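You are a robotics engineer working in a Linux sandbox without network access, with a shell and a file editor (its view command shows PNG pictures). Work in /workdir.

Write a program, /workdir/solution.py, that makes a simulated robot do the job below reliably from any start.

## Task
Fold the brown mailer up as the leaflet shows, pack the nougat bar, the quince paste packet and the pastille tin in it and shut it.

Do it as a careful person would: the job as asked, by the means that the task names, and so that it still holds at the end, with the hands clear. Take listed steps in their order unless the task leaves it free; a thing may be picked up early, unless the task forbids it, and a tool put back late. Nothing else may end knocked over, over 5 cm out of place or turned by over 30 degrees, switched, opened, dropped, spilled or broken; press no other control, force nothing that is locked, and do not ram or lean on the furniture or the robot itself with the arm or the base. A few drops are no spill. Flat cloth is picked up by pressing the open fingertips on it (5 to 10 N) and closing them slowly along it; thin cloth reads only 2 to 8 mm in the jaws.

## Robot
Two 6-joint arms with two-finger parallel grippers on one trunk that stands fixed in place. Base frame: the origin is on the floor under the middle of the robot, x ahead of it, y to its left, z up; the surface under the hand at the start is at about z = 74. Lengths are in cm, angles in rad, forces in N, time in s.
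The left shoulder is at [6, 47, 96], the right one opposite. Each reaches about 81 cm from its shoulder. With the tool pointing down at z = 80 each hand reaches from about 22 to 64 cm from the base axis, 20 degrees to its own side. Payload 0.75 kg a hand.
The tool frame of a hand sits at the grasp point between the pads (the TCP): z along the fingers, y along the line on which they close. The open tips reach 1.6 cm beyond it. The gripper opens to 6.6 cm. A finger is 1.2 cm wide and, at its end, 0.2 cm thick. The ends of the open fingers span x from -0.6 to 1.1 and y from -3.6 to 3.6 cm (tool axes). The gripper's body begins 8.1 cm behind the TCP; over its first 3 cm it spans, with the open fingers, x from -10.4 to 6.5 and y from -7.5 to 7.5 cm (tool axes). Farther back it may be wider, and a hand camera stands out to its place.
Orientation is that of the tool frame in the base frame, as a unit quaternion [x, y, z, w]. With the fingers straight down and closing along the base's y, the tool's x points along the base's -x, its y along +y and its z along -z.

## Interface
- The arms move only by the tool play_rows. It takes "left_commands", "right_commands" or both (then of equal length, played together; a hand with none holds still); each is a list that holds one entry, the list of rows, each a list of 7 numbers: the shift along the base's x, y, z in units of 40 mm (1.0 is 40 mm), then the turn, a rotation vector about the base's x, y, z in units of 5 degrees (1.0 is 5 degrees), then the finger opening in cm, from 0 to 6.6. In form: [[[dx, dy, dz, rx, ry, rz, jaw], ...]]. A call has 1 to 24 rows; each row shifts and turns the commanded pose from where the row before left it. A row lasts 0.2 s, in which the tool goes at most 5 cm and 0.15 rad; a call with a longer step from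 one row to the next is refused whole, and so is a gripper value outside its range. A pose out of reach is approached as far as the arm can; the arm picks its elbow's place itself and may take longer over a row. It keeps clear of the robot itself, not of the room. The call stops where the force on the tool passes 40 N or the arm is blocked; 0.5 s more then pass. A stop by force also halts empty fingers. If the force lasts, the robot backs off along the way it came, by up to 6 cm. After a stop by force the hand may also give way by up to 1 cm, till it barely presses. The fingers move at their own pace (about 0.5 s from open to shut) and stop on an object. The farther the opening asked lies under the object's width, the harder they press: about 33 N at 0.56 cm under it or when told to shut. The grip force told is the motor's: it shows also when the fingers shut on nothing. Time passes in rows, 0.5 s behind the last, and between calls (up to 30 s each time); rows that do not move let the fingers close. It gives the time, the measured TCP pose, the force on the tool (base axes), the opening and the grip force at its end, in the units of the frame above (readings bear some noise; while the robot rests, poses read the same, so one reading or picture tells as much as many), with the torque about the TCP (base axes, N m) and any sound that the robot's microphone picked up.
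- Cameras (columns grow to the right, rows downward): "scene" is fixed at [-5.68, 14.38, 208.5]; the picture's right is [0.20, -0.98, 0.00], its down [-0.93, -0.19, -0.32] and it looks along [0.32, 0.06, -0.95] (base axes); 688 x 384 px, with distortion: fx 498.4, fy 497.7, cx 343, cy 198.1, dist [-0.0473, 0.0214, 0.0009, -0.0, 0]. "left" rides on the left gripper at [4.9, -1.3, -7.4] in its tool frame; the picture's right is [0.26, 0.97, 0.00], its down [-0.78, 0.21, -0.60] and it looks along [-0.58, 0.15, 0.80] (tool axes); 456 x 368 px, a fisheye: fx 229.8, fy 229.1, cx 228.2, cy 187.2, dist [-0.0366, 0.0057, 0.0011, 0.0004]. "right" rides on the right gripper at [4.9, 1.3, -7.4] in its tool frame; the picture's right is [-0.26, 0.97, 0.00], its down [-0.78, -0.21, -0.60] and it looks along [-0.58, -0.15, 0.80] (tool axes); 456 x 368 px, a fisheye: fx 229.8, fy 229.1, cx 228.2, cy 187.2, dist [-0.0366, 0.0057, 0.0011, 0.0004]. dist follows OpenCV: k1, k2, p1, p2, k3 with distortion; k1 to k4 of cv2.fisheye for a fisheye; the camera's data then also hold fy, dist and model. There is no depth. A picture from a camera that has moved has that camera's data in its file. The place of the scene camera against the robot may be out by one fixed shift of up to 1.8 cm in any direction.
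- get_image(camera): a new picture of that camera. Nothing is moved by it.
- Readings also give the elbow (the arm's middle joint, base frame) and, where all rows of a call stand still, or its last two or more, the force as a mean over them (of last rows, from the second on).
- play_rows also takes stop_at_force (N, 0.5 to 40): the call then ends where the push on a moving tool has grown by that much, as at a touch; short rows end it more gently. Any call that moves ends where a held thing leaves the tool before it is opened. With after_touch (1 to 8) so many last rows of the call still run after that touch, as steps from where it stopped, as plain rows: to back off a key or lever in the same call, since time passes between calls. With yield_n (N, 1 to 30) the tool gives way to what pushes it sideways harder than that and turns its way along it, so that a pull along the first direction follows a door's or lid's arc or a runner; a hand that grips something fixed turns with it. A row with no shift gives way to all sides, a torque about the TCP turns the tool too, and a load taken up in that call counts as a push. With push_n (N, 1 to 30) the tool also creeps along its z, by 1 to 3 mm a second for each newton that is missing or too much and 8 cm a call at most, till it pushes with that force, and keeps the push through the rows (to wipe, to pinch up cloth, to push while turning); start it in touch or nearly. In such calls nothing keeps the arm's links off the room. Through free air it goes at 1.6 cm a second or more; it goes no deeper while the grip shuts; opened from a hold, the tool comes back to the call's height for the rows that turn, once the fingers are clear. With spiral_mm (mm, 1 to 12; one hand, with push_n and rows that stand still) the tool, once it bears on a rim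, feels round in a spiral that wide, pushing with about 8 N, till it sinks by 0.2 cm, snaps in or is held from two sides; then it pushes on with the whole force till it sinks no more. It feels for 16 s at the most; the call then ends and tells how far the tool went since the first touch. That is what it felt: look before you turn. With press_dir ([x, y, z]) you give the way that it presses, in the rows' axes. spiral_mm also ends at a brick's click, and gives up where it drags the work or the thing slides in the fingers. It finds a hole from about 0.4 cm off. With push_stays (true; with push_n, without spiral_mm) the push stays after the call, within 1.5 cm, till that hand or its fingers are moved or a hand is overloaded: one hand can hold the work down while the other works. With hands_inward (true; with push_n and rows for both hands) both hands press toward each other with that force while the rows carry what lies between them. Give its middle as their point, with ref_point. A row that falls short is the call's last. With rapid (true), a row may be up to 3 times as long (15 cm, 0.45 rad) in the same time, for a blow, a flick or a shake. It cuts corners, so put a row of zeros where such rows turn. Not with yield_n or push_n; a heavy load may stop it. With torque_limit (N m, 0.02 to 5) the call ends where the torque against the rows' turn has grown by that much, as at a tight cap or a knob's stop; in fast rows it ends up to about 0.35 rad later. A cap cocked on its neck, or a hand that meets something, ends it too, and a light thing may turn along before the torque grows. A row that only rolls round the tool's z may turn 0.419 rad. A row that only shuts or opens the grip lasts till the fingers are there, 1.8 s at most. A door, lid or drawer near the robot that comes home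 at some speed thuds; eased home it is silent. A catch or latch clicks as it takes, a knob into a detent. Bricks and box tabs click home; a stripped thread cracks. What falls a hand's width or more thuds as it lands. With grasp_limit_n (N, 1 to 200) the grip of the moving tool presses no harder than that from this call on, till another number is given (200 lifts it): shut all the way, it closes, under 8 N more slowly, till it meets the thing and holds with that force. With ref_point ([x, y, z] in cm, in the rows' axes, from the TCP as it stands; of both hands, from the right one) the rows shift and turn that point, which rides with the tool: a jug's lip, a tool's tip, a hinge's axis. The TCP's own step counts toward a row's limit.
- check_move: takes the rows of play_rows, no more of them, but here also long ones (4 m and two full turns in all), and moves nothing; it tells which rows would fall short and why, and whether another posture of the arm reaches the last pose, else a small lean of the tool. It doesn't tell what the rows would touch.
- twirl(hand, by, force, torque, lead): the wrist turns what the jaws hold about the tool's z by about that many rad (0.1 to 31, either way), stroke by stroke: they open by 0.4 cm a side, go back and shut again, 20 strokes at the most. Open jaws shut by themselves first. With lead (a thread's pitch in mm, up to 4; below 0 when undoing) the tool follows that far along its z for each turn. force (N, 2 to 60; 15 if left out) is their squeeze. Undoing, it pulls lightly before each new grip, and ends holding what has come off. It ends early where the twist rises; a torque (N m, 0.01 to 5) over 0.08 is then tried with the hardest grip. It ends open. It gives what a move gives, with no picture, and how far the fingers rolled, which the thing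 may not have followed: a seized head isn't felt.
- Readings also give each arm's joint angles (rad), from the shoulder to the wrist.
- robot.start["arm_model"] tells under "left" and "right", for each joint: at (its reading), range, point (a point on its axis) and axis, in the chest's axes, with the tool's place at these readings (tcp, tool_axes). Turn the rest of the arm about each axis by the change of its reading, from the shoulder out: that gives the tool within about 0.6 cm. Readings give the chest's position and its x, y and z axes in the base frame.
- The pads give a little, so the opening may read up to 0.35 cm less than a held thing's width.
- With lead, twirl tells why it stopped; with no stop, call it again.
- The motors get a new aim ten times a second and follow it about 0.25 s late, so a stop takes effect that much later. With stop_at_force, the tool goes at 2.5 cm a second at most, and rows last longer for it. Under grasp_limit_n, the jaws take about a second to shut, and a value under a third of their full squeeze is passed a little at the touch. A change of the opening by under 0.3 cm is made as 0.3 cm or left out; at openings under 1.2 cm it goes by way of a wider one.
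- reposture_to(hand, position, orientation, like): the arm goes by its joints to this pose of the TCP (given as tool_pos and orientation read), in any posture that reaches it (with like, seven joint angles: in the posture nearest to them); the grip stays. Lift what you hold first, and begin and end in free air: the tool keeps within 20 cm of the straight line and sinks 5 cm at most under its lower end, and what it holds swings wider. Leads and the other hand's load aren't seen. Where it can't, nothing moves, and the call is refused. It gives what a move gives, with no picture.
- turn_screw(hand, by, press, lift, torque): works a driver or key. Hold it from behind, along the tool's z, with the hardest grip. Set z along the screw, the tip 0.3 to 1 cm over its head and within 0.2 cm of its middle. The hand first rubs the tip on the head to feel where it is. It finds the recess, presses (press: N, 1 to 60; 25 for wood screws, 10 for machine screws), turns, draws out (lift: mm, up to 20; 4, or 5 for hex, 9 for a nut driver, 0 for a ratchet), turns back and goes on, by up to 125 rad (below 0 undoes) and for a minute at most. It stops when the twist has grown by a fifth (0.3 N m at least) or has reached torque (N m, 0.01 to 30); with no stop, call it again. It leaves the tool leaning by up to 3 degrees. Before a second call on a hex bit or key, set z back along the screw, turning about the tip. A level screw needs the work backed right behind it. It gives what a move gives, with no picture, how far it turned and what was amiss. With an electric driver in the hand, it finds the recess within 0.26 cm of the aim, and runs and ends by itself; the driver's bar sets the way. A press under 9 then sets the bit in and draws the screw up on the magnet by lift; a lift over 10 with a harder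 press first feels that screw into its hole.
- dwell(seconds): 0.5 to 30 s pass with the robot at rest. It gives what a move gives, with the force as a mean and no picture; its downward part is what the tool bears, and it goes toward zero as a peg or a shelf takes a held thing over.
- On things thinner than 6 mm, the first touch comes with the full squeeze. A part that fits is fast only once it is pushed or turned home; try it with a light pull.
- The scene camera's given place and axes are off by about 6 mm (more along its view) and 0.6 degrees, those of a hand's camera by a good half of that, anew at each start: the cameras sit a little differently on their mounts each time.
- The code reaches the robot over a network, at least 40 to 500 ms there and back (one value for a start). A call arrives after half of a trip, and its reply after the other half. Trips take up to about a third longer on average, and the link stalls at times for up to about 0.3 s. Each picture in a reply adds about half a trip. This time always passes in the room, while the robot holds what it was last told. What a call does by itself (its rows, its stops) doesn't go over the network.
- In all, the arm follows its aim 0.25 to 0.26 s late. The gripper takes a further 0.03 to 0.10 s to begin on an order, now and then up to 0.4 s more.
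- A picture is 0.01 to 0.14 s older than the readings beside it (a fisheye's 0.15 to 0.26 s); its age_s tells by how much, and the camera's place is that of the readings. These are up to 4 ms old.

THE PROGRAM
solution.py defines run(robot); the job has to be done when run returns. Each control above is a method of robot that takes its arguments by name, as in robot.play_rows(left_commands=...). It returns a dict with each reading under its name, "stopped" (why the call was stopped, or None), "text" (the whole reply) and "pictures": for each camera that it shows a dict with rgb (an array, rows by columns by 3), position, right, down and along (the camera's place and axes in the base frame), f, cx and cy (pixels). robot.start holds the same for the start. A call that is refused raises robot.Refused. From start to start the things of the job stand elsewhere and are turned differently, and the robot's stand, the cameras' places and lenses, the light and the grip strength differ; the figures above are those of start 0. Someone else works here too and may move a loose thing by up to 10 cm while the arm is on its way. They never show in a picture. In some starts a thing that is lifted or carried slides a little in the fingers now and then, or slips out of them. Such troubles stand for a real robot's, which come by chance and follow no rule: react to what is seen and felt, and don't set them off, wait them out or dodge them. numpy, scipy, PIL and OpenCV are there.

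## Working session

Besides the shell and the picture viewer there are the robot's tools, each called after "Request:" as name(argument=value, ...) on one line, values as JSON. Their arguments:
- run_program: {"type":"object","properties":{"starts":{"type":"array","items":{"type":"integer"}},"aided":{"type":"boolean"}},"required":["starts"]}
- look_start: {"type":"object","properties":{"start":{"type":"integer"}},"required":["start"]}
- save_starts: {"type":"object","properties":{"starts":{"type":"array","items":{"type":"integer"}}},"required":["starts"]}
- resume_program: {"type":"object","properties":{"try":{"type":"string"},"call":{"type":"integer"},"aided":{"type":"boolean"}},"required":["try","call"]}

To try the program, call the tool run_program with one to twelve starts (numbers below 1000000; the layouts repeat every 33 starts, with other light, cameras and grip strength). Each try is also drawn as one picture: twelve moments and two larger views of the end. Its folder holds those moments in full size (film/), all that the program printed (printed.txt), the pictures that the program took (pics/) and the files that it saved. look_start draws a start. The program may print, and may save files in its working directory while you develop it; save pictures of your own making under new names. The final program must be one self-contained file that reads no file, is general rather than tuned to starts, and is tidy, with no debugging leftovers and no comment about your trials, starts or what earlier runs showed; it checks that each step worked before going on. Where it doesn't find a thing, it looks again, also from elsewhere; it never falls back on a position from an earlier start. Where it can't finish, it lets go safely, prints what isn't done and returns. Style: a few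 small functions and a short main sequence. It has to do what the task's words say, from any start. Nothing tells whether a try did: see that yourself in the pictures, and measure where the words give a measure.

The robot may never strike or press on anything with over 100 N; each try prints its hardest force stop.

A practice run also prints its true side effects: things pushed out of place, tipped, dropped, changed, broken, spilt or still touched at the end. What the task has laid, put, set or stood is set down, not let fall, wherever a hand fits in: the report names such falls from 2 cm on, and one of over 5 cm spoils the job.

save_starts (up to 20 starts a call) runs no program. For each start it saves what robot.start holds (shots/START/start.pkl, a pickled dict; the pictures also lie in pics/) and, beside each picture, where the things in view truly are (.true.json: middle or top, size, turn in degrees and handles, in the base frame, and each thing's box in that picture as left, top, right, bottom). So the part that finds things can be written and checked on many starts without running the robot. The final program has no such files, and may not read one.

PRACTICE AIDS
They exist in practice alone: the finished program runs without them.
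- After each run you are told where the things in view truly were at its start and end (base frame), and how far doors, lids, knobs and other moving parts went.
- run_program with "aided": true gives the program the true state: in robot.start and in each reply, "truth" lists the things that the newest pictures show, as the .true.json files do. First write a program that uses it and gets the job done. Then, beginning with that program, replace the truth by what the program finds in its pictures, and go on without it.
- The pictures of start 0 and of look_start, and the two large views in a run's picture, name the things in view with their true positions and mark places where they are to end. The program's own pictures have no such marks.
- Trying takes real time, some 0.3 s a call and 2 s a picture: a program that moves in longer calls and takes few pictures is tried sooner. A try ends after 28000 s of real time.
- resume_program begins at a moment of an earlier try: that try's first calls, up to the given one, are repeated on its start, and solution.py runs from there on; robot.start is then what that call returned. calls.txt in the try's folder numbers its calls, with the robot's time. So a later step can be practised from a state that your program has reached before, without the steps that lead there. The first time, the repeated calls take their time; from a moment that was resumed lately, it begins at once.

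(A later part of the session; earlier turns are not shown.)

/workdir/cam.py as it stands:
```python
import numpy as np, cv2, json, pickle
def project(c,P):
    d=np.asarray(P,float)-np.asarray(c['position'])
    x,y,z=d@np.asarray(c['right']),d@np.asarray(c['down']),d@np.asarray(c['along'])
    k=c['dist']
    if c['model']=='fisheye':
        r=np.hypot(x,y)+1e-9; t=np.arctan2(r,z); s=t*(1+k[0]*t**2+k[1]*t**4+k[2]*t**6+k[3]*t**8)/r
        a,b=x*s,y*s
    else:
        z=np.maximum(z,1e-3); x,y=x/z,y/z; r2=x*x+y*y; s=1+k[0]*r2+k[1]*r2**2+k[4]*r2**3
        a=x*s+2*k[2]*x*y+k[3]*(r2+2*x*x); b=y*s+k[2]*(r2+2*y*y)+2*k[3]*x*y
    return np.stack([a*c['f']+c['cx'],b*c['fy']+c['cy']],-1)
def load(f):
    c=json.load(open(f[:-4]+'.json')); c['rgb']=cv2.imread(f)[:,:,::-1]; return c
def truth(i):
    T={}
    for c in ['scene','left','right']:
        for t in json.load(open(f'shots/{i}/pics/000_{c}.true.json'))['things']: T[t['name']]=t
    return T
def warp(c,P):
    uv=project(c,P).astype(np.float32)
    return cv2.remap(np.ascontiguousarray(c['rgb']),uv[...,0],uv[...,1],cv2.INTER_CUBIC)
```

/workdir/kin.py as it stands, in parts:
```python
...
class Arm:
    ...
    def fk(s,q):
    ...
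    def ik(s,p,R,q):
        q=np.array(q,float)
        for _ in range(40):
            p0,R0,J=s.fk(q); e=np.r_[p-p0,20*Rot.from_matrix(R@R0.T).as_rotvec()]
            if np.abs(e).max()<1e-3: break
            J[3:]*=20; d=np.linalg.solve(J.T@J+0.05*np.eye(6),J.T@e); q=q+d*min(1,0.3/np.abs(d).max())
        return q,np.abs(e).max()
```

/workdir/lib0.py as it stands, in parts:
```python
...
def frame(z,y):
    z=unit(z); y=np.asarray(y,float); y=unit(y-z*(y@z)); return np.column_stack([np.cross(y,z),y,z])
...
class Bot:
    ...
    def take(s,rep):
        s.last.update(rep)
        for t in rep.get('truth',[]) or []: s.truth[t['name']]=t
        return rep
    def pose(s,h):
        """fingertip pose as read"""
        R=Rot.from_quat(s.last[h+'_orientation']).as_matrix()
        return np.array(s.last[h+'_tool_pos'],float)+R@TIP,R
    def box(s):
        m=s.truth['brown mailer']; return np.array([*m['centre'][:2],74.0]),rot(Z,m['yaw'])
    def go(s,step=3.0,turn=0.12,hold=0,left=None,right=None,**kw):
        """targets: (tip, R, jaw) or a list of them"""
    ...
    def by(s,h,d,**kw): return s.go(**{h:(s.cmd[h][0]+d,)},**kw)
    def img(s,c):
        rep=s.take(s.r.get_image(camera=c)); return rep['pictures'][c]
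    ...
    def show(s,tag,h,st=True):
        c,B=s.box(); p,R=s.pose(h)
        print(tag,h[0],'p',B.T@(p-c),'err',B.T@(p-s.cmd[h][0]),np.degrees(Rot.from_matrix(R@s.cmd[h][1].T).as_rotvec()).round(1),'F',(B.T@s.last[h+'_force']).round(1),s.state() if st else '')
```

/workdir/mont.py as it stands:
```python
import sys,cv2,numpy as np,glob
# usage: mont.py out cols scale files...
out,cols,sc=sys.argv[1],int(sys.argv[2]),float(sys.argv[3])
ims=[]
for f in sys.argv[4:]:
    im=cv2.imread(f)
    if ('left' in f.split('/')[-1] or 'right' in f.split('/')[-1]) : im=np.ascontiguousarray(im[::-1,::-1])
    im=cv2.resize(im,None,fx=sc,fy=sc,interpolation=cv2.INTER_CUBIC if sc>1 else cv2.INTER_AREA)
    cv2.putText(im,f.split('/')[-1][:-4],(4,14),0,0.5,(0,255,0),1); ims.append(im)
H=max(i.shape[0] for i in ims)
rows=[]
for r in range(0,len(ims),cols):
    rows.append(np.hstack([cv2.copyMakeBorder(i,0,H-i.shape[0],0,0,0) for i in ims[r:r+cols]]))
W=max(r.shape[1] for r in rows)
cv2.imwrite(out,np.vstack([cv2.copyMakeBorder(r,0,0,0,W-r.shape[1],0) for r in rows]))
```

Request:
run_program(starts=[0], aided=true)

```text
start 0: the program ran to its end; ended at 96 s after 100 calls; force stops 0; side effects: none; picture: runs/006_start0/film.png
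truly, at the start (base frame, cm): brown mailer middle [30.6, 9.8, 74.1], turned -79.0 degrees; nougat bar middle [44.0, 35.9, 74.8], turned -155.0 degrees; brown mailer inside top [31.0, 9.8, 74.3], turned -79.0 degrees; quince paste packet middle [44.6, -9.4, 74.8], turned -15.0 degrees; pastille tin middle [41.0, 47.5, 74.8], turned -3.0 degrees; brown mailer right outer wall middle [33.0, -2.6, 74.1], turned to -0.0 degrees (shut 90.0, open 0.0); brown mailer right front ear middle [24.2, -3.2, 74.1], turned to -0.0 degrees (shut 90.0, open 0.0); brown mailer front wall middle [21.9, 8.1, 74.1], turned to 0.0 degrees (shut 90.0, open 0.0); brown mailer right wall top middle [33.7, -6.1, 74.1], turned to 0.0 degrees (shut 90.0, open 0.0); brown mailer right back ear middle [41.4, 0.1, 74.1], turned to 0.0 degrees (shut 90.0, open 0.0); brown mailer right inner wall middle [34.3, -9.6, 74.1], turned to 0.0 degrees (shut 90.0, open 0.0); brown mailer back wall middle [39.4, 11.4, 74.1], turned to -0.0 degrees (shut 90.0, open 0.0); brown mailer left front ear middle [19.9, 19.4, 74.1], turned to -0.0 degrees (shut 90.0, open 0.0); brown mailer left outer wall middle [28.3, 22.1, 74.1], turned to -0.0 degrees (shut 90.0, open 0.0); brown mailer right lid wing middle [50.0, 2.7, 74.1], turned to 0.0 degrees (shut 90.0, open 0.0); brown mailer left back ear middle [37.1, 22.7, 74.1], turned to 0.0 degrees (shut 90.0, open 0.0)
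truly, at the end (base frame, cm): brown mailer middle [30.6, 9.8, 74.1], turned -79.0 degrees; nougat bar middle [44.0, 35.9, 74.8], turned -155.0 degrees; brown mailer inside top [31.0, 9.8, 74.3], turned -79.0 degrees; quince paste packet middle [44.6, -9.4, 74.8], turned -15.0 degrees; pastille tin middle [41.0, 47.5, 74.8], turned -3.0 degrees; brown mailer right inner wall middle [34.3, -9.6, 74.1], turned to 0.0 degrees (shut 90.0, open 0.0); brown mailer left outer wall middle [28.3, 22.1, 74.1], turned to -0.0 degrees (shut 90.0, open 0.0); brown mailer left back ear middle [37.1, 22.7, 74.1], turned to 0.0 degrees (shut 90.0, open 0.0); brown mailer right wall top middle [33.7, -6.1, 74.1], turned to 0.0 degrees (shut 90.0, open 0.0); brown mailer left wall top middle [27.6, 25.7, 74.1], turned to 0.0 degrees (shut 90.0, open 0.0); brown mailer left inner wall middle [27.0, 29.1, 74.1], turned to 0.0 degrees (shut 90.0, open 0.0); brown mailer right outer wall middle [33.0, -2.6, 74.1], turned to -0.0 degrees (shut 90.0, open 0.0); brown mailer back wall middle [39.4, 11.4, 74.1], turned to -0.0 degrees (shut 90.0, open 0.0); brown mailer right back ear middle [41.4, 0.1, 74.1], turned to 0.0 degrees (shut 90.0, open 0.0); brown mailer left front ear middle [19.9, 19.4, 74.1], turned to -0.0 degrees (shut 90.0, open 0.0); brown mailer left lid wing middle [46.0, 23.5, 74.1], turned to 0.0 degrees (shut 90.0, open 0.0)
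truly, parts that move: brown mailer right outer wall turns from 90 (shut) to 0 (open) degrees: -0 at the start, -0 to -0 on the way, -0 at the end; brown mailer right front ear turns from 90 (shut) to 0 (open) degrees: -0 at the start, -0 to -0 on the way, -0 at the end; brown mailer front wall turns from 90 (shut) to 0 (open) degrees: 0 at the start, 0 to 0 on the way, 0 at the end; brown mailer right wall top turns from 90 (shut) to 0 (open) degrees: 0 at the start, 0 to 0 on the way, 0 at the end; brown mailer right back ear turns from 90 (shut) to 0 (open) degrees: 0 at the start, 0 to 0 on the way, 0 at the end; brown mailer right inner wall turns from 90 (shut) to 0 (open) degrees: 0 at the start, 0 to 0 on the way, 0 at the end; brown mailer back wall turns from 90 (shut) to 0 (open) degrees: -0 at the start, -0 to -0 on the way, -0 at the end; brown mailer left front ear turns from 90 (shut) to 0 (open) degrees: -0 at the start, -0 to -0 on the way, -0 at the end
done
```

```bash
cd /workdir; R=$(ls -d runs/* | tail -1); ls $R; python3 - $R <<'E'
import sys,pickle,numpy as np
from kin import *
np.set_printoptions(suppress=True,precision=3,linewidth=200)
D=pickle.load(open(sys.argv[1]+'/data.pkl','rb'))
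TIP=np.array([0.25,0,1.6]); idx=[0,1,3,4,5,6]
for h in ['left','right']:
    A=Arm(D[0]['rep']['arm_model'][h],np.array([0,0,96.]))
    E=[];Tq=[];Q=[];F=[]
    for d in D:
        if d['tag']=='pic': continue
        r=d['rep']; q=np.array(r[h+'_joint angles'])[idx]; p,R,J=A.fk(q)
        F.append(p-r[h+'_tool_pos'])
        qc,_=A.ik(d['cmd'][h][0]-d['cmd'][h][1]@TIP,d['cmd'][h][1],q)
        qm,_=A.ik(np.array(r[h+'_tool_pos']),Rot.from_quat(r[h+'_orientation']).as_matrix(),q)
        tau=J[:3].T@np.array(r[h+'_force'])/100+J[3:].T@np.array(r[h+'_torque'])
        E.append(qc-q);Tq.append(tau);Q.append(q)
    E,Tq,Q=map(np.array,(E,Tq,Q)); print(h,'fk err',np.abs(F).max(0))
    for j in range(6):
        k,c=np.polyfit(E[:,j],-Tq[:,j],1); print(j,'k',round(k,1),'c',round(c,2),'res',round(np.std(-Tq[:,j]-k*E[:,j]-c),3),'err pct',np.percentile(E[:,j],[2,15,50,85,98]),'tau',np.percentile(-Tq[:,j],[2,15,50,85,98]))
    if h=='right':
        for i in range(1,22): print(D and '',(E[i]*1000).round(),(np.diff(Q,axis=0)[i-1]*1000).round(),(-Tq[i]).round(2))
E
```

```text
calls.txt
data.pkl
film
film.png
pics
printed.txt
solution.py
left fk err [0.069 0.061 0.054]
0 k 16.6 c 0.05 res 0.484 err pct [-0.012 -0.006 -0.     0.004  0.006] tau [-1.005 -0.446  0.051  0.52   0.803]
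1 k 10.2 c -0.34 res 0.867 err pct [-0.024 -0.02  -0.009  0.013  0.018] tau [-2.244 -1.144 -0.458  0.363  1.531]
2 k 244.7 c 2.23 res 1.588 err pct [-0.025 -0.019 -0.006  0.001  0.006] tau [-3.927 -3.178  1.446  3.141  3.413]
3 k -1.1 c 0.02 res 0.206 err pct [-0.004 -0.002  0.008  0.015  0.017] tau [-0.301 -0.188 -0.021  0.223  0.486]
4 k -67.9 c 0.29 res 1.594 err pct [-0.013 -0.006 -0.     0.008  0.016] tau [-2.644 -1.912  0.503  1.972  2.568]
5 k 0.4 c 0.01 res 0.043 err pct [-0.02  -0.015 -0.007  0.001  0.005] tau [-0.061 -0.041  0.002  0.052  0.101]
right fk err [0.067 0.059 0.079]
0 k -28.1 c 0.13 res 0.767 err pct [-0.003  0.     0.006  0.01   0.013] tau [-1.633 -0.919  0.137  0.84   1.243]
1 k -9.5 c -0.33 res 0.991 err pct [-0.032 -0.019  0.007  0.022  0.031] tau [-1.845 -1.383 -0.462  0.787  1.972]
2 k 203.7 c -0.06 res 2.536 err pct [-0.018 -0.012  0.001  0.01   0.021] tau [-4.434 -3.927  1.526  3.556  4.24 ]
3 k 0.5 c 0.03 res 0.281 err pct [-0.023 -0.019 -0.013 -0.002  0.003] tau [-0.504 -0.271  0.058  0.32   0.55 ]
4 k -80.3 c -0.91 res 2.219 err pct [-0.027 -0.02  -0.012 -0.004  0.004] tau [-3.121 -2.739  0.547  2.439  3.5  ]
5 k 1.1 c -0.0 res 0.043 err pct [-0.016 -0.005  0.001  0.009  0.016] tau [-0.083 -0.04   0.004  0.037  0.078]
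 [ 0. -1. -4. -1.  4.  0.] [ 0.  0.  5.  0. -5.  0.] [-0.07  1.86  3.14  0.01  2.19 -0.03]
 [ -0. -20.  14.  -2. -16.  -1.] [-241. -316.  588.    3. -266. -238.] [0.25 0.79 4.33 0.18 2.85 0.01]
 [ -4.  11.   2.   8.  -3. -17.] [-356.   -5.  199.  531.  -73.  -12.] [ 0.85  0.84  2.36 -0.23  1.14 -0.01]
 [ -3.  11.  -5.   1.  -0. -17.] [-1.  0.  7.  7. -3.  0.] [ 0.27  0.41  2.14 -0.4   1.13 -0.  ]
 [ -1.  -8.  -2.   2.  -1. -15.] [ -2. -25.  44.   0.  -2.  -3.] [ 0.92  0.21  3.73 -0.5   2.37  0.02]
 [ -2.  32. -24.  -3.   4. -13.] [-16.  35. -46.   2.  -2. -20.] [-1.25 -0.57 -3.53  0.47 -2.54 -0.  ]
 [  3.  30. -18.  -1.   5. -10.] [ 16.   4. -24.   0.   2.  23.] [-0.98 -0.67 -3.55  0.66 -2.11  0.03]
 [  7. -15.   8. -13. -20.  -3.] [ 153.  -72.  169. -108. -391. -590.] [ 0.95 -0.31  3.14 -0.3   2.03 -0.08]
 [  7. -13.   6. -13. -16.  -3.] [ 0. -2.  2.  0. -4.  0.] [ 1.12 -0.33  3.12 -0.25  1.99 -0.07]
 [  6.   6.   1.  -9. -14.  -2.] [  7.   0.   2.   0. -19.  -3.] [ 0.49  0.82  2.85 -0.21  1.36  0.06]
 [  2. -14.   5. -13.  -7.  -1.] [ -7. -26.  19.  -2.  18.   0.] [ 0.61 -0.69  2.93 -0.31  2.31 -0.08]
 [ -2. -17.   8.  -8.  -8.  -5.] [-48. -24.  37.   9.   7. -58.] [ 0.57 -0.42  3.06 -0.19  2.34  0.04]
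 [  7.   9.  -0. -24. -11.   1.] [ -30.  246. -601. -128.  546.  -37.] [-0.44 -0.64 -3.82  0.25 -2.85 -0.02]
 [  7.   8.   5. -17. -13.   1.] [ 0.  1. -5. -7.  2.  0.] [-0.62 -1.5  -4.16  0.31 -2.68  0.04]
 [  6.  13.  -7. -18.  -8.   0.] [ 21.  79. -98.   0.  14.  28.] [-0.59 -1.47 -4.28  0.32 -3.03  0.01]
 [  7.  13. -10. -17.  -5.   2.] [  24.   73. -141.   -2.   57.   42.] [-1.13 -1.75 -4.38  0.14 -3.28  0.02]
 [  0. -35.  19. -17. -10.  -9.] [-17. -22.  49.   0.   5. -14.] [ 0.93  0.44  4.   -0.27  3.82  0.  ]
 [  3. -19.   6.   2.  -4.  -1.] [ 22. -20. -11. -64. 252. 950.] [ 0.14 -1.74 -0.71  0.32  0.55 -0.03]
 [  3. -19.   6.   2.  -4.  -3.] [0. 0. 0. 0. 0. 2.] [ 0.58 -1.07  0.65  0.32  1.37 -0.  ]
 [ -2. -26.  13.  -2.  -9. -10.] [-10. -17.  39.   0. -12. -13.] [ 0.8   0.79  4.51 -0.3   3.58 -0.01]
 [  3. -26.  15.   3. -10.  -3.] [ 26. -56.  73.   2. -25.  19.] [1.15 0.19 4.06 0.1  3.33 0.03]
```

```bash
cd /workdir && cat > fitfric.py <<'E'
import sys,pickle,numpy as np
from kin import *
np.set_printoptions(suppress=True,precision=1,linewidth=200)
D=pickle.load(open(sys.argv[1]+'/data.pkl','rb'))
TIP=np.array([0.25,0,1.6]); idx=[0,1,3,4,5,6]
for h in ['left','right']:
    A=Arm(D[0]['rep']['arm_model'][h],np.array([0,0,96.]))
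    E=[];Q=[];QC=[];G=[];C=[];tags=[]
    for d in D:
        if d['tag'] in('pic','big'): continue
        r=d['rep']; q=np.array(r[h+'_joint angles'])[idx]; p,R,J=A.fk(q)
        qc,_=A.ik(d['cmd'][h][0]-d['cmd'][h][1]@TIP,d['cmd'][h][1],q)
        E.append(qc-q);Q.append(q);QC.append(qc);G.append(J[2]); C.append(p+R@TIP-d['cmd'][h][0]); tags.append(d['tag'])
    E,Q,QC,G,C=map(np.array,(E,Q,QC,G,C)); dQ=np.diff(Q,axis=0); E=E[1:];G=G[1:]
    print(h,'cart err std',C.std(0)*10,'mean',C.mean(0)*10,'max',np.abs(C).max(0)*10)
    for j in range(6):
        m=np.abs(dQ[:,j])>0.012; s=np.sign(dQ[m,j])
        for Xm in (np.c_[s,s*0+1],np.c_[s,s*0+1,G[m,j]/50,s*G[m,j]/50]):
            w=np.linalg.lstsq(Xm,E[m,j]*1000,rcond=None)[0]; print(j,m.sum(),w,'res',np.std(E[m,j]*1000-Xm@w).round(1),end='   |  ')
        print()
    if h=='right':
        j=1; o=np.argsort(dQ[:,j]); print([(int(dQ[i,j]*1000),int(E[i,j]*1000),int(Q[i+1,j]*100),tags[i+1][0]) for i in o])
E
python3 fitfric.py runs/006_start0
```

```text
left cart err std [1.8 1.5 5. ] mean [-2.2  2.4 -4. ] max [ 6.4  6.  15.7]
0 42 [ 2.6 -0.8] res 4.5   |  0 42 [ 2.6 -0.8  0.   0. ] res 4.5   |  
1 33 [16.  -2.3] res 3.0   |  1 33 [15.1  8.8 14.6 -2.3] res 2.8   |  
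2 42 [ 8.1 -9.5] res 5.3   |  2 42 [ 18.1 -21.5 -23.4  19.6] res 5.2   |  
3 18 [-1.9  5. ] res 6.2   |  3 18 [  3.   10.3 -56.9 -51.6] res 6.1   |  
4 41 [6.3 1. ] res 5.0   |  4 41 [ 5.  -0.4 35.3 24.9] res 4.5   |  
5 41 [ 0.7 -8. ] res 7.1   |  5 41 [     2.4     -9.6 -69432.5  81103.6] res 6.3   |  
right cart err std [1.6 1.7 6.2] mean [-1.3 -1.1  2. ] max [ 5.6  6.7 11.8]
0 41 [2.3 5.7] res 3.6   |  0 41 [2.3 5.7 0.  0. ] res 3.6   |  
1 37 [17.  -0.8] res 9.9   |  1 37 [ -5.5  90.1  97.5 -27.9] res 5.8   |  
2 49 [6.7 0.9] res 9.0   |  2 49 [ 36.3 -15.  -27.5  52.8] res 8.6   |  
3 15 [  2.3 -11.3] res 6.3   |  3 15 [ -0.4 -14.3  23.4  20.5] res 6.3   |  
4 42 [  3.7 -12.9] res 6.0   |  4 42 [  3.8 -13.    7.6 -11. ] res 5.9   |  
5 44 [3.4 1.6] res 7.1   |  5 44 [     1.5      0.3 -24671.1 -34911.1] res 6.9   |  
[(-548, -1, 8, 'r'), (-477, 3, 19, 'r'), (-316, -19, 45, 'g'), (-74, -12, 38, 'r'), (-63, -27, 50, 's'), (-56, -25, 62, 's'), (-56, -9, 57, 'r'), (-45, -19, 53, 's'), (-34, -22, 56, 'r'), (-28, -25, 47, 's'), (-26, -14, 36, 's'), (-25, -7, 42, 's'), (-24, -22, 59, 's'), (-23, -16, 33, 's'), (-22, -34, 71, 's'), (-20, -18, 69, 'r'), (-19, -39, 61, 's'), (-16, -25, 67, 's'), (-16, 1, 7, 's'), (-11, -12, 56, 's'), (-5, 11, 44, 'r'), (-3, 6, 18, 's'), (-2, 14, 47, 's'), (-2, 10, 18, 's'), (-1, -20, 57, 's'), (0, -14, 63, 's'), (0, -1, 77, 'z'), (0, 3, 7, 's'), (0, 5, 38, 's'), (0, 10, 19, 's'), (0, 9, 38, 's'), (2, 15, 63, 's'), (2, 5, 66, 's'), (2, 7, 62, 's'), (4, 29, 46, 's'), (7, 26, 57, 's'), (7, 25, 38, 's'), (8, 22, 57, 's'), (9, 7, 52, 's'), (11, 24, 58, 's'), (15, 27, 38, 's'), (16, 5, 63, 's'), (16, 11, 52, 's'), (22, 14, 63, 's'), (33, 32, 10, 's'), (33, 13, 50, 's'), (35, 31, 45, 's'), (40, 21, 66, 's'), (40, 16, 62, 'r'), (41, 19, 57, 'r'), (72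, 13, 73, 's'), (79, 12, 66, 's'), (86, 6, 63, 's'), (142, 13, 61, 'r'), (161, 6, 54, 'r'), (246, 7, 58, 'r'), (259, 24, 36, 'r'), (286, 12, 47, 'r')]
```

```bash
cd /workdir && cat > pnp.py <<'E'
import sys,pickle,numpy as np,cv2
from cam import *
from scipy.spatial.transform import Rotation as Rot
from scipy.optimize import least_squares
from scipy.ndimage import map_coordinates
np.set_printoptions(suppress=True,precision=2,linewidth=200)
HALF=[(1,-12.1),(9,-12.1),(11.5,-11.7),(14.4,-10.2),(14.4,-5.9),(15.84,-5.7),(16.5,-5.4),(22.92,-5.2),(22.92,5.2),(16.5,5.4),(15.84,5.7),(14.4,5.9),(14.4,10.2),(11.5,11.7),(8.6,12.2),(11,13.5),(13,15.6),(14,17.3),(14,20.6),(8.25,22.6),(7.9,23.1),(7.7,28),(6.5,29.1),(0,29.1)]
OUT=np.array(HALF+[(-u,v) for u,v in HALF[-2::-1]],float)
def samples(step=0.5):
    P=[];N=[]
    for a,b in zip(OUT,OUT[1:]):
        L=np.linalg.norm(b-a); t=(b-a)/L
        for s in np.arange(0.3,L-0.2,step): P.append(a+t*s); N.append((t[1],-t[0]))
    return np.array(P),np.array(N)
def moved(c,x):
    R=Rot.from_rotvec(x[3:]).as_matrix(); d=dict(c); d['position']=np.array(c['position'])+x[:3]
    for k in('right','down','along'): d[k]=R@np.array(c[k])
    return d
def chroma(rgb):
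    f=cv2.GaussianBlur(rgb.astype(np.float32),(0,0),0.7); return (f[...,0]-f[...,2])/(f.sum(-1)+15),f.mean(-1)
def fit(c,ctr,yaw,draw=None):
    P,N=samples(); B=Rot.from_euler('z',yaw,degrees=True).as_matrix()
    P3=np.c_[P,0*P[:,0]+.27]@B.T+[ctr[0],ctr[1],74]; N3=np.c_[N,0*N[:,0]]@B.T
    ch,lum=chroma(c['rgb']); x=np.zeros(6); H,W=ch.shape
    for rad in [30,24,16,10,6,4,3]:
        cc=moved(c,x); Pz=P3.copy(); Pz[((cc['position']-P3)*N3).sum(1)>0,2]=74.0
        uv=project(cc,Pz); T3=np.cross([0,0,1],N3); t=project(cc,Pz+T3*.05)-uv; n=np.c_[t[:,1],-t[:,0]]; n/=np.linalg.norm(n,axis=1)[:,None]
        n*=np.sign(((project(cc,Pz+N3*.05)-uv)*n).sum(1))[:,None]
        s=np.arange(-rad-3,rad+3.1,.5); G=uv[:,None]+n[:,None]*s[None,:,None]
        pr=map_coordinates(ch,[G[...,1],G[...,0]],order=1,cval=np.nan); lu=map_coordinates(lum,[G[...,1],G[...,0]],order=1,cval=0)
        g=np.nan_to_num(pr[:,3:-9]-pr[:,9:-3]); g[(lu[:,12:]<0.62*lu[:,:-12])|(lu[:,:-12]<30)|~(pr[:,:-12]<0.33)|~(pr[:,:-12]>0.1)|~(pr[:,12:]<0.1)]=0
        k=g.argmax(1); ok=g.max(1)>0.05; tg=uv+n*s[6:-6][k][:,None]
        if ok.sum()<20: return None
        r=least_squares(lambda x:np.r_[((project(moved(c,x),Pz[ok])-tg[ok])*n[ok]).sum(1),x[:3]*.3,x[3:]*3],x,loss='cauchy',f_scale=max(.7,rad/5)); x=r.x
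    if draw is not None:
        im=cv2.resize(c['rgb'][:,:,::-1],None,fx=2,fy=2)
        for p,o in zip(project(moved(c,x),Pz),ok): cv2.circle(im,tuple((p*2+.5).round().astype(int).clip(-9999,9999).tolist()),1,(0,255,0) if o else (0,0,255),-1)
        draw.append(im)
    return x,ok.sum(),np.median(np.abs(r.fun))
if __name__=='__main__':
    D=pickle.load(open(sys.argv[1]+'/data.pkl','rb')); dr=[]; acc=[]
    U,V=np.meshgrid(np.arange(-25,25,.04),np.arange(31,-14,-.04))
    for hh in ('left','right'):
      for d in D:
        if d['tag']!='pic' or d['pic'][0]!=hh: continue
        h,c=d['pic']; f=fit(c,d['box']['centre'],-79.3,dr)
        if f is None: print('none'); continue
        x,n,res=f; R=Rot.from_quat(d['rep'][h+'_orientation']).as_matrix(); tip=np.array(d['rep'][h+'_tool_pos'])+R@[.25,0,1.6]
        e=x[:3]+c['position']+Rot.from_rotvec(x[3:]).apply(tip-c['position'])-tip
        print(h,n,round(res,2),'tip',tip.round(),'dtip',e,'drot',np.degrees(x[3:]).round(1),'tool',(R.T@np.degrees(x[3:])).round(1),R.T@e)
    cv2.imwrite('tmp/a.png',np.vstack([np.hstack(dr[1:3]),np.hstack(dr[15:17])]))
E
python3 pnp.py runs/006_start0
```

```text
left 106 0.16 tip [38. 19. 82.] dtip [-0.06  0.46  0.18] drot [ 0.4  2.  -1.4] tool [-1.7  1.4  1.2] [-0.12  0.46 -0.14]
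left 232 0.47 tip [36. 25. 92.] dtip [-0.16  0.46  0.04] drot [ 0.9  1.9 -1.3] tool [-0.6  2.2  0.8] [ 0.27  0.41 -0.07]
left 147 0.42 tip [35. 26. 88.] dtip [-0.34  0.32 -0.01] drot [ 0.4  1.6 -1.5] tool [-1.6  1.1  1.1] [0.1  0.45 0.03]
left 163 0.46 tip [28. 24. 88.] dtip [0.07 0.51 0.08] drot [ 1.1  1.9 -1.4] tool [-0.2  2.4  1. ] [ 0.25  0.45 -0.1 ]
left 196 0.47 tip [43. 17. 92.] dtip [-0.19  0.51  0.14] drot [ 1.   1.4 -1.6] tool [-0.2  2.2  0.9] [ 0.48  0.25 -0.15]
left 227 0.47 tip [32. 18. 89.] dtip [-0.14  0.38 -0.17] drot [ 0.9  1.7 -1.6] tool [-0.7  2.2  1.1] [0.18 0.4  0.05]
left 175 0.4 tip [35. 25. 91.] dtip [-0.17  0.24 -0.28] drot [ 0.4  1.9 -1.8] tool [0.8 2.3 1. ] [0.31 0.2  0.17]
left 177 0.47 tip [40. 21. 87.] dtip [-0.3   0.1  -0.26] drot [ 0.3  1.7 -1.9] tool [-0.8  2.1  1.2] [0.25 0.26 0.19]
left 219 0.47 tip [29. 20. 82.] dtip [-0.18  0.33 -0.11] drot [ 0.6  1.9 -1.6] tool [-0.6  2.2  1.1] [0.19 0.33 0.07]
left 158 0.45 tip [33. 18. 90.] dtip [-0.06  0.58 -0.07] drot [ 0.7  1.6 -1.5] tool [-1.6  1.1  1.2] [-0.25  0.53 -0.01]
left 176 0.45 tip [35. 19. 83.] dtip [-0.04  0.46  0.03] drot [ 1.   1.7 -1.3] tool [-0.5  2.1  1.1] [ 0.21  0.41 -0.03]
left 173 0.04 tip [34. 20. 84.] dtip [-0.25  0.02 -0.32] drot [ 0.   1.8 -2.1] tool [1.4 2.  1.3] [ 0.29 -0.03  0.28]
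left 142 0.11 tip [40. 22. 88.] dtip [-0.13  0.44 -0.12] drot [ 0.7  1.9 -1.3] tool [-1.2  1.8  1. ] [0.01 0.47 0.07]
left 180 0.47 tip [31. 17. 88.] dtip [ 0.01  0.57 -0.06] drot [ 1.2  1.3 -1. ] tool [-1.6  0.9  1. ] [-0.2   0.54  0.03]
right 206 0.47 tip [ 38. -15.  89.] dtip [-0.2  -0.18  0.45] drot [-0.3 -0.2 -0.1] tool [ 0.1 -0.3  0.1] [ 0.29 -0.19 -0.39]
right 189 0.05 tip [ 37. -11.  86.] dtip [-0.42 -0.22  0.43] drot [-0.1 -0.2 -0.1] tool [ 0.1 -0.2 -0. ] [ 0.45  0.01 -0.46]
right 204 0.47 tip [ 43. -13.  92.] dtip [-0.33 -0.28  0.62] drot [-0.3 -0.1 -0.3] tool [ 0.3 -0.1  0.4] [ 0.47  0.03 -0.59]
right 115 0.44 tip [ 40. -13.  92.] dtip [-0.51  0.05  0.56] drot [-0.9 -1.3 -0.4] tool [-0.1 -1.5  0.7] [ 0.61 -0.29 -0.34]
right 240 0.46 tip [34. -9. 89.] dtip [-0.18 -0.27  0.43] drot [-0.1 -0.2 -0.2] tool [ 0.2 -0.2  0.2] [ 0.37 -0.03 -0.38]
right 108 0.28 tip [ 42. -14.  90.] dtip [-0.4  -0.14  0.55] drot [-0.3 -0.6 -0.3] tool [ 0.3 -0.6  0.3] [ 0.5  -0.07 -0.48]
right 236 0.08 tip [ 29. -17.  90.] dtip [-0.25 -0.22  0.17] drot [ 0.2 -0.2 -0. ] tool [-0.1 -0.3 -0. ] [ 0.28 -0.12 -0.21]
right 146 0.03 tip [ 40. -16.  87.] dtip [-0.37 -0.15  0.49] drot [-0.1 -0.1 -0. ] tool [ 0.1 -0.1  0. ] [ 0.39 -0.04 -0.5 ]
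right 255 0.42 tip [ 38. -10.  94.] dtip [-0.27 -0.39  0.41] drot [-0.1 -0.2 -0.2] tool [ 0.2 -0.2  0.1] [ 0.49 -0.02 -0.38]
right 150 0.07 tip [ 31. -13.  82.] dtip [-0.2  -0.08  0.06] drot [ 0.4 -0.2 -0.2] tool [-0.3 -0.3  0. ] [0.23 0.   0.02]
right 149 0.46 tip [43. -9. 88.] dtip [-0.49 -0.29  0.51] drot [-0.1 -0.6 -0.4] tool [ 0.3 -0.6  0.3] [ 0.55 -0.03 -0.53]
right 131 0.11 tip [ 33. -18.  85.] dtip [-0.38 -0.18  0.5 ] drot [-0.  -0.1  0. ] tool [ 0.1 -0.1 -0.1] [ 0.39  0.05 -0.52]
right 200 0.45 tip [ 39. -10.  94.] dtip [-0.4  -0.36  0.4 ] drot [ 0.  -0.5 -0.2] tool [ 0.2 -0.5  0. ] [ 0.54 -0.01 -0.4 ]
right 97 0.4 tip [ 41. -12.  87.] dtip [-0.32 -0.19  0.35] drot [ 0.  -0.6 -0.1] tool [ 0.  -0.6  0.1] [ 0.37 -0.11 -0.33]
```

View /workdir/tmp/a.png

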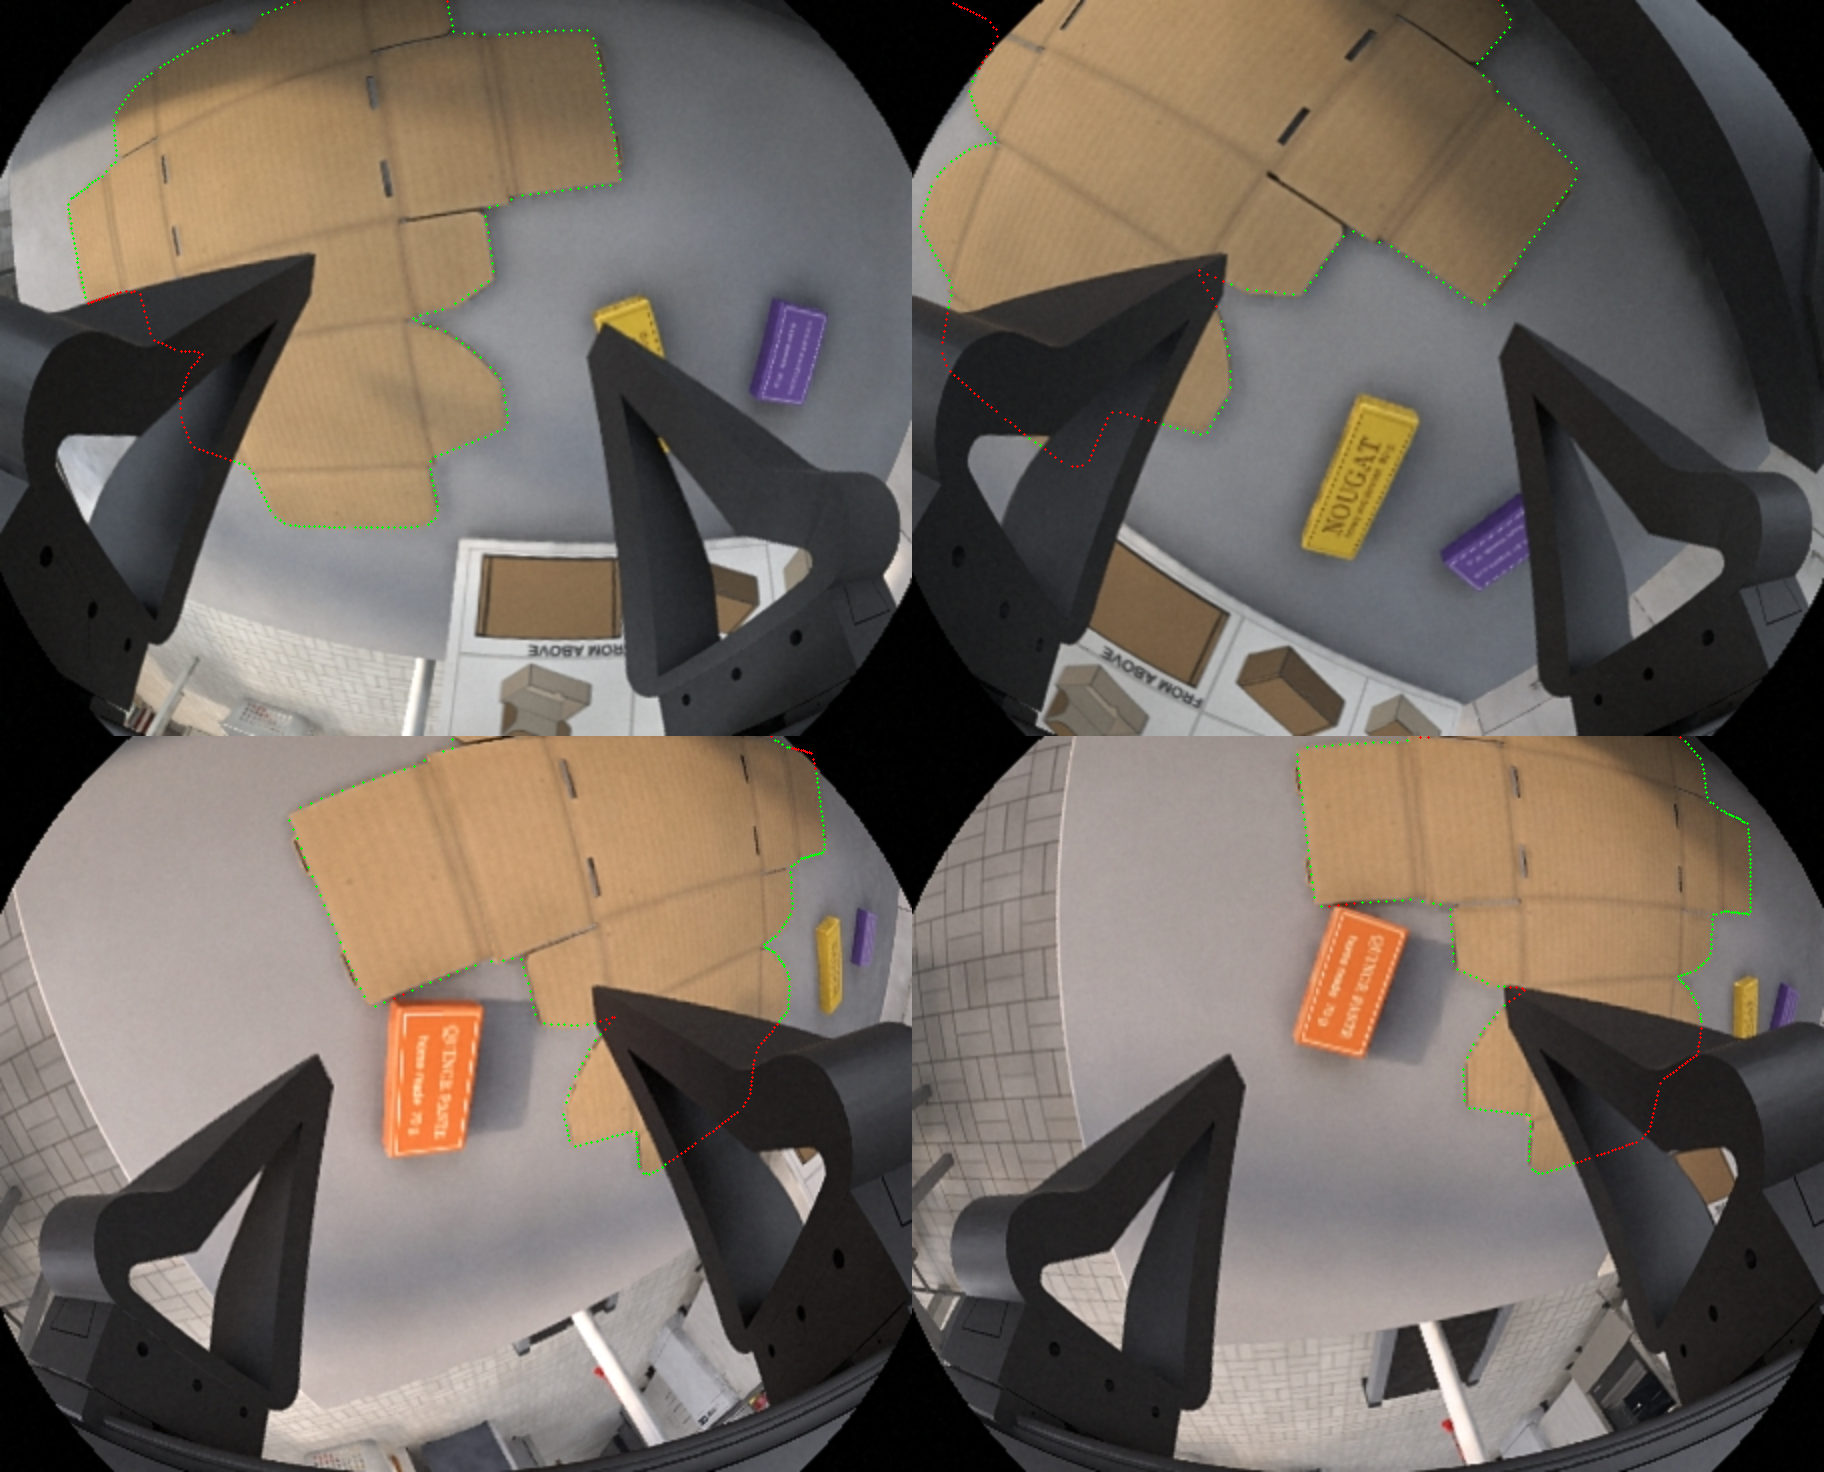

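```bash
cd /workdir
cat >> lib0.py <<'E'
import builtins
LOG=open('log.txt','w')
def print(*a): builtins.print(*a,file=LOG,flush=True)
def settle(b,h,p,tol=0.15,n=4):
    for i in range(n):
        e=p-b.pose(h)[0]
        if np.abs(e).max()<tol: break
        b.by(h,e,hold=1)
def extra(rep): return [l for l in rep['text'].split('\n') if not l.startswith(('left_','right_','chest','time_s','left joints','right joints'))]
E
cat > exp.py <<'E'
def run(robot):
    b=Bot(robot)
    c,B=b.box(); U,V=B[:,0],B[:,1]
    def W(u,v,z):
        c,B=b.box(); return c+B@[u,v,z]
    RL=frame(U*0.25-Z,-U)
    b.go(right=(W(27,0,12),frame(-Z,-U),0))
    b.go(left=(W(-5,0,12),RL,0),right=(W(27,0,8),))
    b.img('scene')
    b.go(left=(W(-5,0,1),))
    rep=b.go(left=(),hold=4,push_n=15,press_dir=[0,0,-1],push_stays=True); print(extra(rep)); b.show('hold','left')
    for tilt,jaw,pre in ((30,0,0.6),(50,0,0.6),(55,0,1.2),(55,5,1.0),(20,0,1.2)):
        print('=== tilt',tilt,jaw,pre)
        RR=frame(-U*np.tan(np.radians(tilt))-Z,-U)
        off=RR[:,1]*jaw/2*np.sign(RR[2,1])
        b.go(right=(W(25,0,4)+off,RR,jaw),hold=2); settle(b,'right',W(24.5,0,1)+off)
        b.img('right')
        rep=b.go(right=(),hold=4,push_n=1.5,press_dir=[0,0,-1]); print(extra(rep)); b.show('touch','right')
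        p=b.pose('right')[0]
        for k in range(4):
            rep=b.by('right',-U*(1.6+pre)/4,step=0.3,push_n=1.5,press_dir=[0,0,-1]); b.show('in','right')
        print(extra(rep))
        b.img('right')
        for k in range(7):
            b.by('right',Z*0.7-U*0.15*(1+k/3),step=0.35); b.show('up','right')
        b.img('right')
        if max(abs(b.truth['brown mailer right '+n]['now']) for n in('inner wall','outer wall','wall top'))>5: break
    b.img('scene')
    for k in range(10):
        b.by('right',Z*0.6-U*1.2,step=0.6); b.show('fold','right')
    b.img('right')
    for k in range(4):
        b.by('right',U*3,step=0.6); b.show('back','right')
    b.img('right'); b.take(robot.dwell(seconds=10)); b.show('dwell','right')
E
cat lib0.py exp.py > solution.py
```

```text
(no output)
```

Request:
run_program(starts=[0], aided=true)

```text
start 0: the program ran to its end; ended at 81 s after 59 calls; force stops 0; side effects: treat box is still touched; picture: runs/007_start0/film.png
truly, at the start (base frame, cm): brown mailer middle [30.6, 9.8, 74.1], turned -79.0 degrees; nougat bar middle [44.0, 35.9, 74.8], turned -155.0 degrees; brown mailer inside top [31.0, 9.8, 74.3], turned -79.0 degrees; quince paste packet middle [44.6, -9.4, 74.8], turned -15.0 degrees; pastille tin middle [41.0, 47.5, 74.8], turned -3.0 degrees; brown mailer right outer wall middle [33.0, -2.6, 74.1], turned to -0.0 degrees (shut 90.0, open 0.0); brown mailer right front ear middle [24.2, -3.2, 74.1], turned to -0.0 degrees (shut 90.0, open 0.0); brown mailer front wall middle [21.9, 8.1, 74.1], turned to 0.0 degrees (shut 90.0, open 0.0); brown mailer right wall top middle [33.7, -6.1, 74.1], turned to 0.0 degrees (shut 90.0, open 0.0); brown mailer right back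 ear middle [41.4, 0.1, 74.1], turned to 0.0 degrees (shut 90.0, open 0.0); brown mailer right inner wall middle [34.3, -9.6, 74.1], turned to 0.0 degrees (shut 90.0, open 0.0); brown mailer back wall middle [39.4, 11.4, 74.1], turned to -0.0 degrees (shut 90.0, open 0.0); brown mailer left front ear middle [19.9, 19.4, 74.1], turned to -0.0 degrees (shut 90.0, open 0.0); brown mailer left outer wall middle [28.3, 22.1, 74.1], turned to -0.0 degrees (shut 90.0, open 0.0); brown mailer right lid wing middle [50.0, 2.7, 74.1], turned to 0.0 degrees (shut 90.0, open 0.0); brown mailer left back ear middle [37.1, 22.7, 74.1], turned to 0.0 degrees (shut 90.0, open 0.0)
truly, at the end (base frame, cm): brown mailer middle [30.9, 9.5, 74.1], turned -79.0 degrees; nougat bar middle [44.0, 35.9, 74.8], turned -155.0 degrees; brown mailer inside top [31.3, 9.6, 74.3], turned -79.0 degrees; quince paste packet middle [44.8, -9.4, 74.8], turned -15.0 degrees; pastille tin middle [41.0, 47.5, 74.8], turned -3.0 degrees; brown mailer left outer wall middle [28.4, 21.9, 74.2], turned to 0.0 degrees (shut 90.0, open 0.0); brown mailer right inner wall middle [34.7, -9.2, 76.1], turned to 36.2 degrees (shut 90.0, open 0.0); brown mailer back wall middle [39.7, 11.3, 74.1], turned to 0.0 degrees (shut 90.0, open 0.0); brown mailer left back ear middle [37.2, 22.6, 74.2], turned to 0.0 degrees (shut 90.0, open 0.0); brown mailer left wall top middle [27.7, 25.4, 74.2], turned to -0.0 degrees (shut 90.0, open 0.0); brown mailer front wall middle [22.2, 7.8, 74.2], turned to 0.0 degrees (shut 90.0, open 0.0); brown mailer left front ear middle [20.1, 19.1, 74.2], turned to 0.0 degrees (shut 90.0, open 0.0); brown mailer right wall top middle [34.2, -6.3, 74.2], turned to 0.5 degrees (shut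 90.0, open 0.0); brown mailer right outer wall middle [33.4, -2.8, 74.1], turned to -0.0 degrees (shut 90.0, open 0.0); brown mailer left inner wall middle [27.0, 28.9, 74.2], turned to -0.0 degrees (shut 90.0, open 0.0); brown mailer right front ear middle [24.6, -3.5, 74.2], turned to 0.0 degrees (shut 90.0, open 0.0)
truly, parts that move: brown mailer right outer wall turns from 90 (shut) to 0 (open) degrees: -0 at the start, -0 to -0 on the way, -0 at the end; brown mailer right front ear turns from 90 (shut) to 0 (open) degrees: -0 at the start, -0 to -0 on the way, 0 at the end; brown mailer front wall turns from 90 (shut) to 0 (open) degrees: 0 at the start, 0 to 0 on the way, 0 at the end; brown mailer right wall top turns from 90 (shut) to 0 (open) degrees: 0 at the start, 0 to 11.3 on the way, 0.5 at the end; brown mailer right back ear turns from 90 (shut) to 0 (open) degrees: 0 at the start, 0 to 0 on the way, 0 at the end; brown mailer right inner wall turns from 90 (shut) to 0 (open) degrees: 0 at the start, 0 to 73.6 on the way, 36.2 at the end; brown mailer back wall turns from 90 (shut) to 0 (open) degrees: -0 at the start, -0 to -0 on the way, 0 at the end; brown mailer left front ear turns from 90 (shut) to 0 (open) degrees: -0 at the start, -0 to -0 on the way, 0 at the end
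```

```bash
cd /workdir; R=$(ls -d runs/* | tail -1); cut -c1-330 $R/log.txt | sed 's/err .* F/F/';  python3 mont.py tmp/a.png 4 1 $(ls $R/pics/*right.png | tail -n +2 | tail -8)
```

```text
[]
hold l p [-5.09  0.04  0.29] F [-7.2 -2.6 28.8] box [30.8, 9.4, 74.1] -79.0 t0 
=== tilt 30 0 0.6
[]
touch r p [24.45  0.07  0.63] F [ 2.4 -4.5  4.4] box [30.8, 9.4, 74.1] -79.0 t0 
in r p [24.01 -0.09  0.39] F [ 3.7 -6.9  4.8] box [30.8, 9.4, 74.1] -79.0 t0 
in r p [23.51 -0.06  0.22] F [ 4.  -7.2  4.9] box [30.8, 9.4, 74.1] -79.0 t0 
in r p [23.05  0.07  0.13] F [ 8.3 -8.3  7.9] box [30.8, 9.4, 74.1] -79.0 t0 
in r p [23.05  0.3   0.13] F [14.4 -9.9  9.4] box [30.8, 9.4, 74.1] -79.0 t0 
[]
up r p [22.99  0.28  0.12] F [10.5 -3.2  2.1] box [30.9, 9.4, 74.1] -79.0 t0 
up r p [22.98  0.04  0.12] F [ 9.1 -3.8 -2.2] box [30.9, 9.4, 74.1] -79.0 t0 
up r p [22.97 -0.21  0.17] F [ 7.4  0.6 -7.3] box [30.9, 9.4, 74.1] -79.0 t0 
up r p [21.73 -0.57  1.19] F [ 0.9 -1.5 -7.3] box [30.9, 9.4, 74.1] -79.0 t0 
up r p [21.41 -0.49  1.91] F [ 0.5 -1.6 -8. ] box [30.9, 9.4, 74.1] -79.0 t0 
up r p [21.02 -0.55  2.48] F [ 0.7 -1.  -7.2] box [30.9, 9.4, 74.1] -79.0 t0 
up r p [20.54 -0.5   3.23] F [ 0.7 -1.3 -5.9] box [30.9, 9.4, 74.1] -79.0 t0 
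=== tilt 50 0 0.6
[]
touch r p [24.46 -0.01  0.53] F [ 3.2 -6.5  5.8] box [30.9, 9.4, 74.1] -79.0 t0 
in r p [23.93  0.01  0.44] F [ 3.3 -6.4  5.5] box [30.9, 9.4, 74.1] -79.0 t0 
in r p [23.51  0.19  0.29] F [ 6.  -8.8 11. ] box [30.9, 9.4, 74.1] -79.0 t0 
in r p [23.04  0.2   0.24] F [ 6.2 -7.6  9.7] box [30.9, 9.4, 74.1] -79.0 t0 
in r p [22.99  0.23  0.23] F [ 13.8 -10.6  10.7] box [30.9, 9.4, 74.1] -79.0 t0 
[]
up r p [22.98  0.26  0.24] F [10.5 -3.4  2.8] box [30.9, 9.4, 74.1] -79.0 t0 
up r p [22.98  0.26  0.25] F [ 8.4  1.3 -5.9] box [30.9, 9.4, 74.1] -79.0 t0 
up r p [22.97  0.2   0.61] F [11.4  5.6 -7.9] box [30.9, 9.4, 74.1] -79.0 t0 Rt=1.5 Ri=1.8
up r p [22.93  0.32  1.4 ] F [12.7  5.3 -6.4] box [30.9, 9.5, 74.1] -79.0 t0 Rt=4.4 Ri=5.5
up r p [22.7   0.41  2.09] F [16.8  1.4 -4.2] box [30.9, 9.5, 74.1] -79.0 t0 Rt=7 Ri=9.1
up r p [22.32  0.5   3.16] F [16.8  0.9  0.6] box [30.9, 9.6, 74.1] -79.0 t0 Rt=11.3 Ri=15
up r p [21.57  0.49  4.28] F [15.  -3.5  4.1] box [30.9, 9.6, 74.1] -79.0 t0 Rt=11.3 Ri=27.1
fold r p [19.83  0.54  5.66] F [11.3 -4.3 10. ] box [30.9, 9.6, 74.1] -79.0 t0 Rt=1.9 Ri=57.7
fold r p [18.26  0.51  6.31] F [ 7.5 -1.7  7. ] box [30.9, 9.6, 74.1] -79.0 t0 Rt=1.7 Ri=73.6
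fold r p [16.86 -0.01  6.45] F [ 2.5 -4.1  0.1] box [30.9, 9.6, 74.1] -79.0 t0 Ri=36.2
fold r p [15.84 -0.1   6.75] F [ 3.7 -4.5 -0.9] box [30.9, 9.6, 74.1] -79.0 t0 Ri=36.2
fold r p [14.66 -0.14  7.18] F [ 3.  -3.7 -1.3] box [30.9, 9.6, 74.1] -79.0 t0 Ri=36.2
fold r p [13.46 -0.27  7.6 ] F [ 3.5 -3.6 -1.6] box [30.9, 9.6, 74.1] -79.0 t0 Ri=36.2
fold r p [12.34 -0.25  8.11] F [ 3.5 -2.3 -2. ] box [30.9, 9.6, 74.1] -79.0 t0 Ri=36.2
fold r p [10.99 -0.22  8.84] F [ 2.9 -2.9 -2.1] box [30.9, 9.6, 74.1] -79.0 t0 Ri=36.2
fold r p [ 9.82 -0.2   9.5 ] F [ 4.1 -5.  -0.8] box [30.9, 9.6, 74.1] -79.0 t0 Ri=36.2
fold r p [ 8.65 -0.07 10.33] F [ 4.2 -5.6  0.5] box [30.9, 9.6, 74.1] -79.0 t0 Ri=36.2
back r p [11.48 -0.1   9.31] F [-6.5  8.7 -6.3] box [30.9, 9.6, 74.1] -79.0 t0 Ri=36.2
back r p [14.37 -0.06  9.49] F [-5.8  9.5 -5.7] box [30.9, 9.6, 74.1] -79.0 t0 Ri=36.2
back r p [17.28 -0.07  9.74] F [-5.4  9.2 -6.4] box [30.9, 9.6, 74.1] -79.0 t0 Ri=36.2
back r p [20.27 -0.16  9.8 ] F [-4.   8.6 -5.8] box [30.9, 9.6, 74.1] -79.0 t0 Ri=36.2
dwell r p [20.26 -0.21  9.92] F [-2.8  4.7 -5.6] box [30.9, 9.5, 74.1] -79.0 t0 Ri=36.2
```

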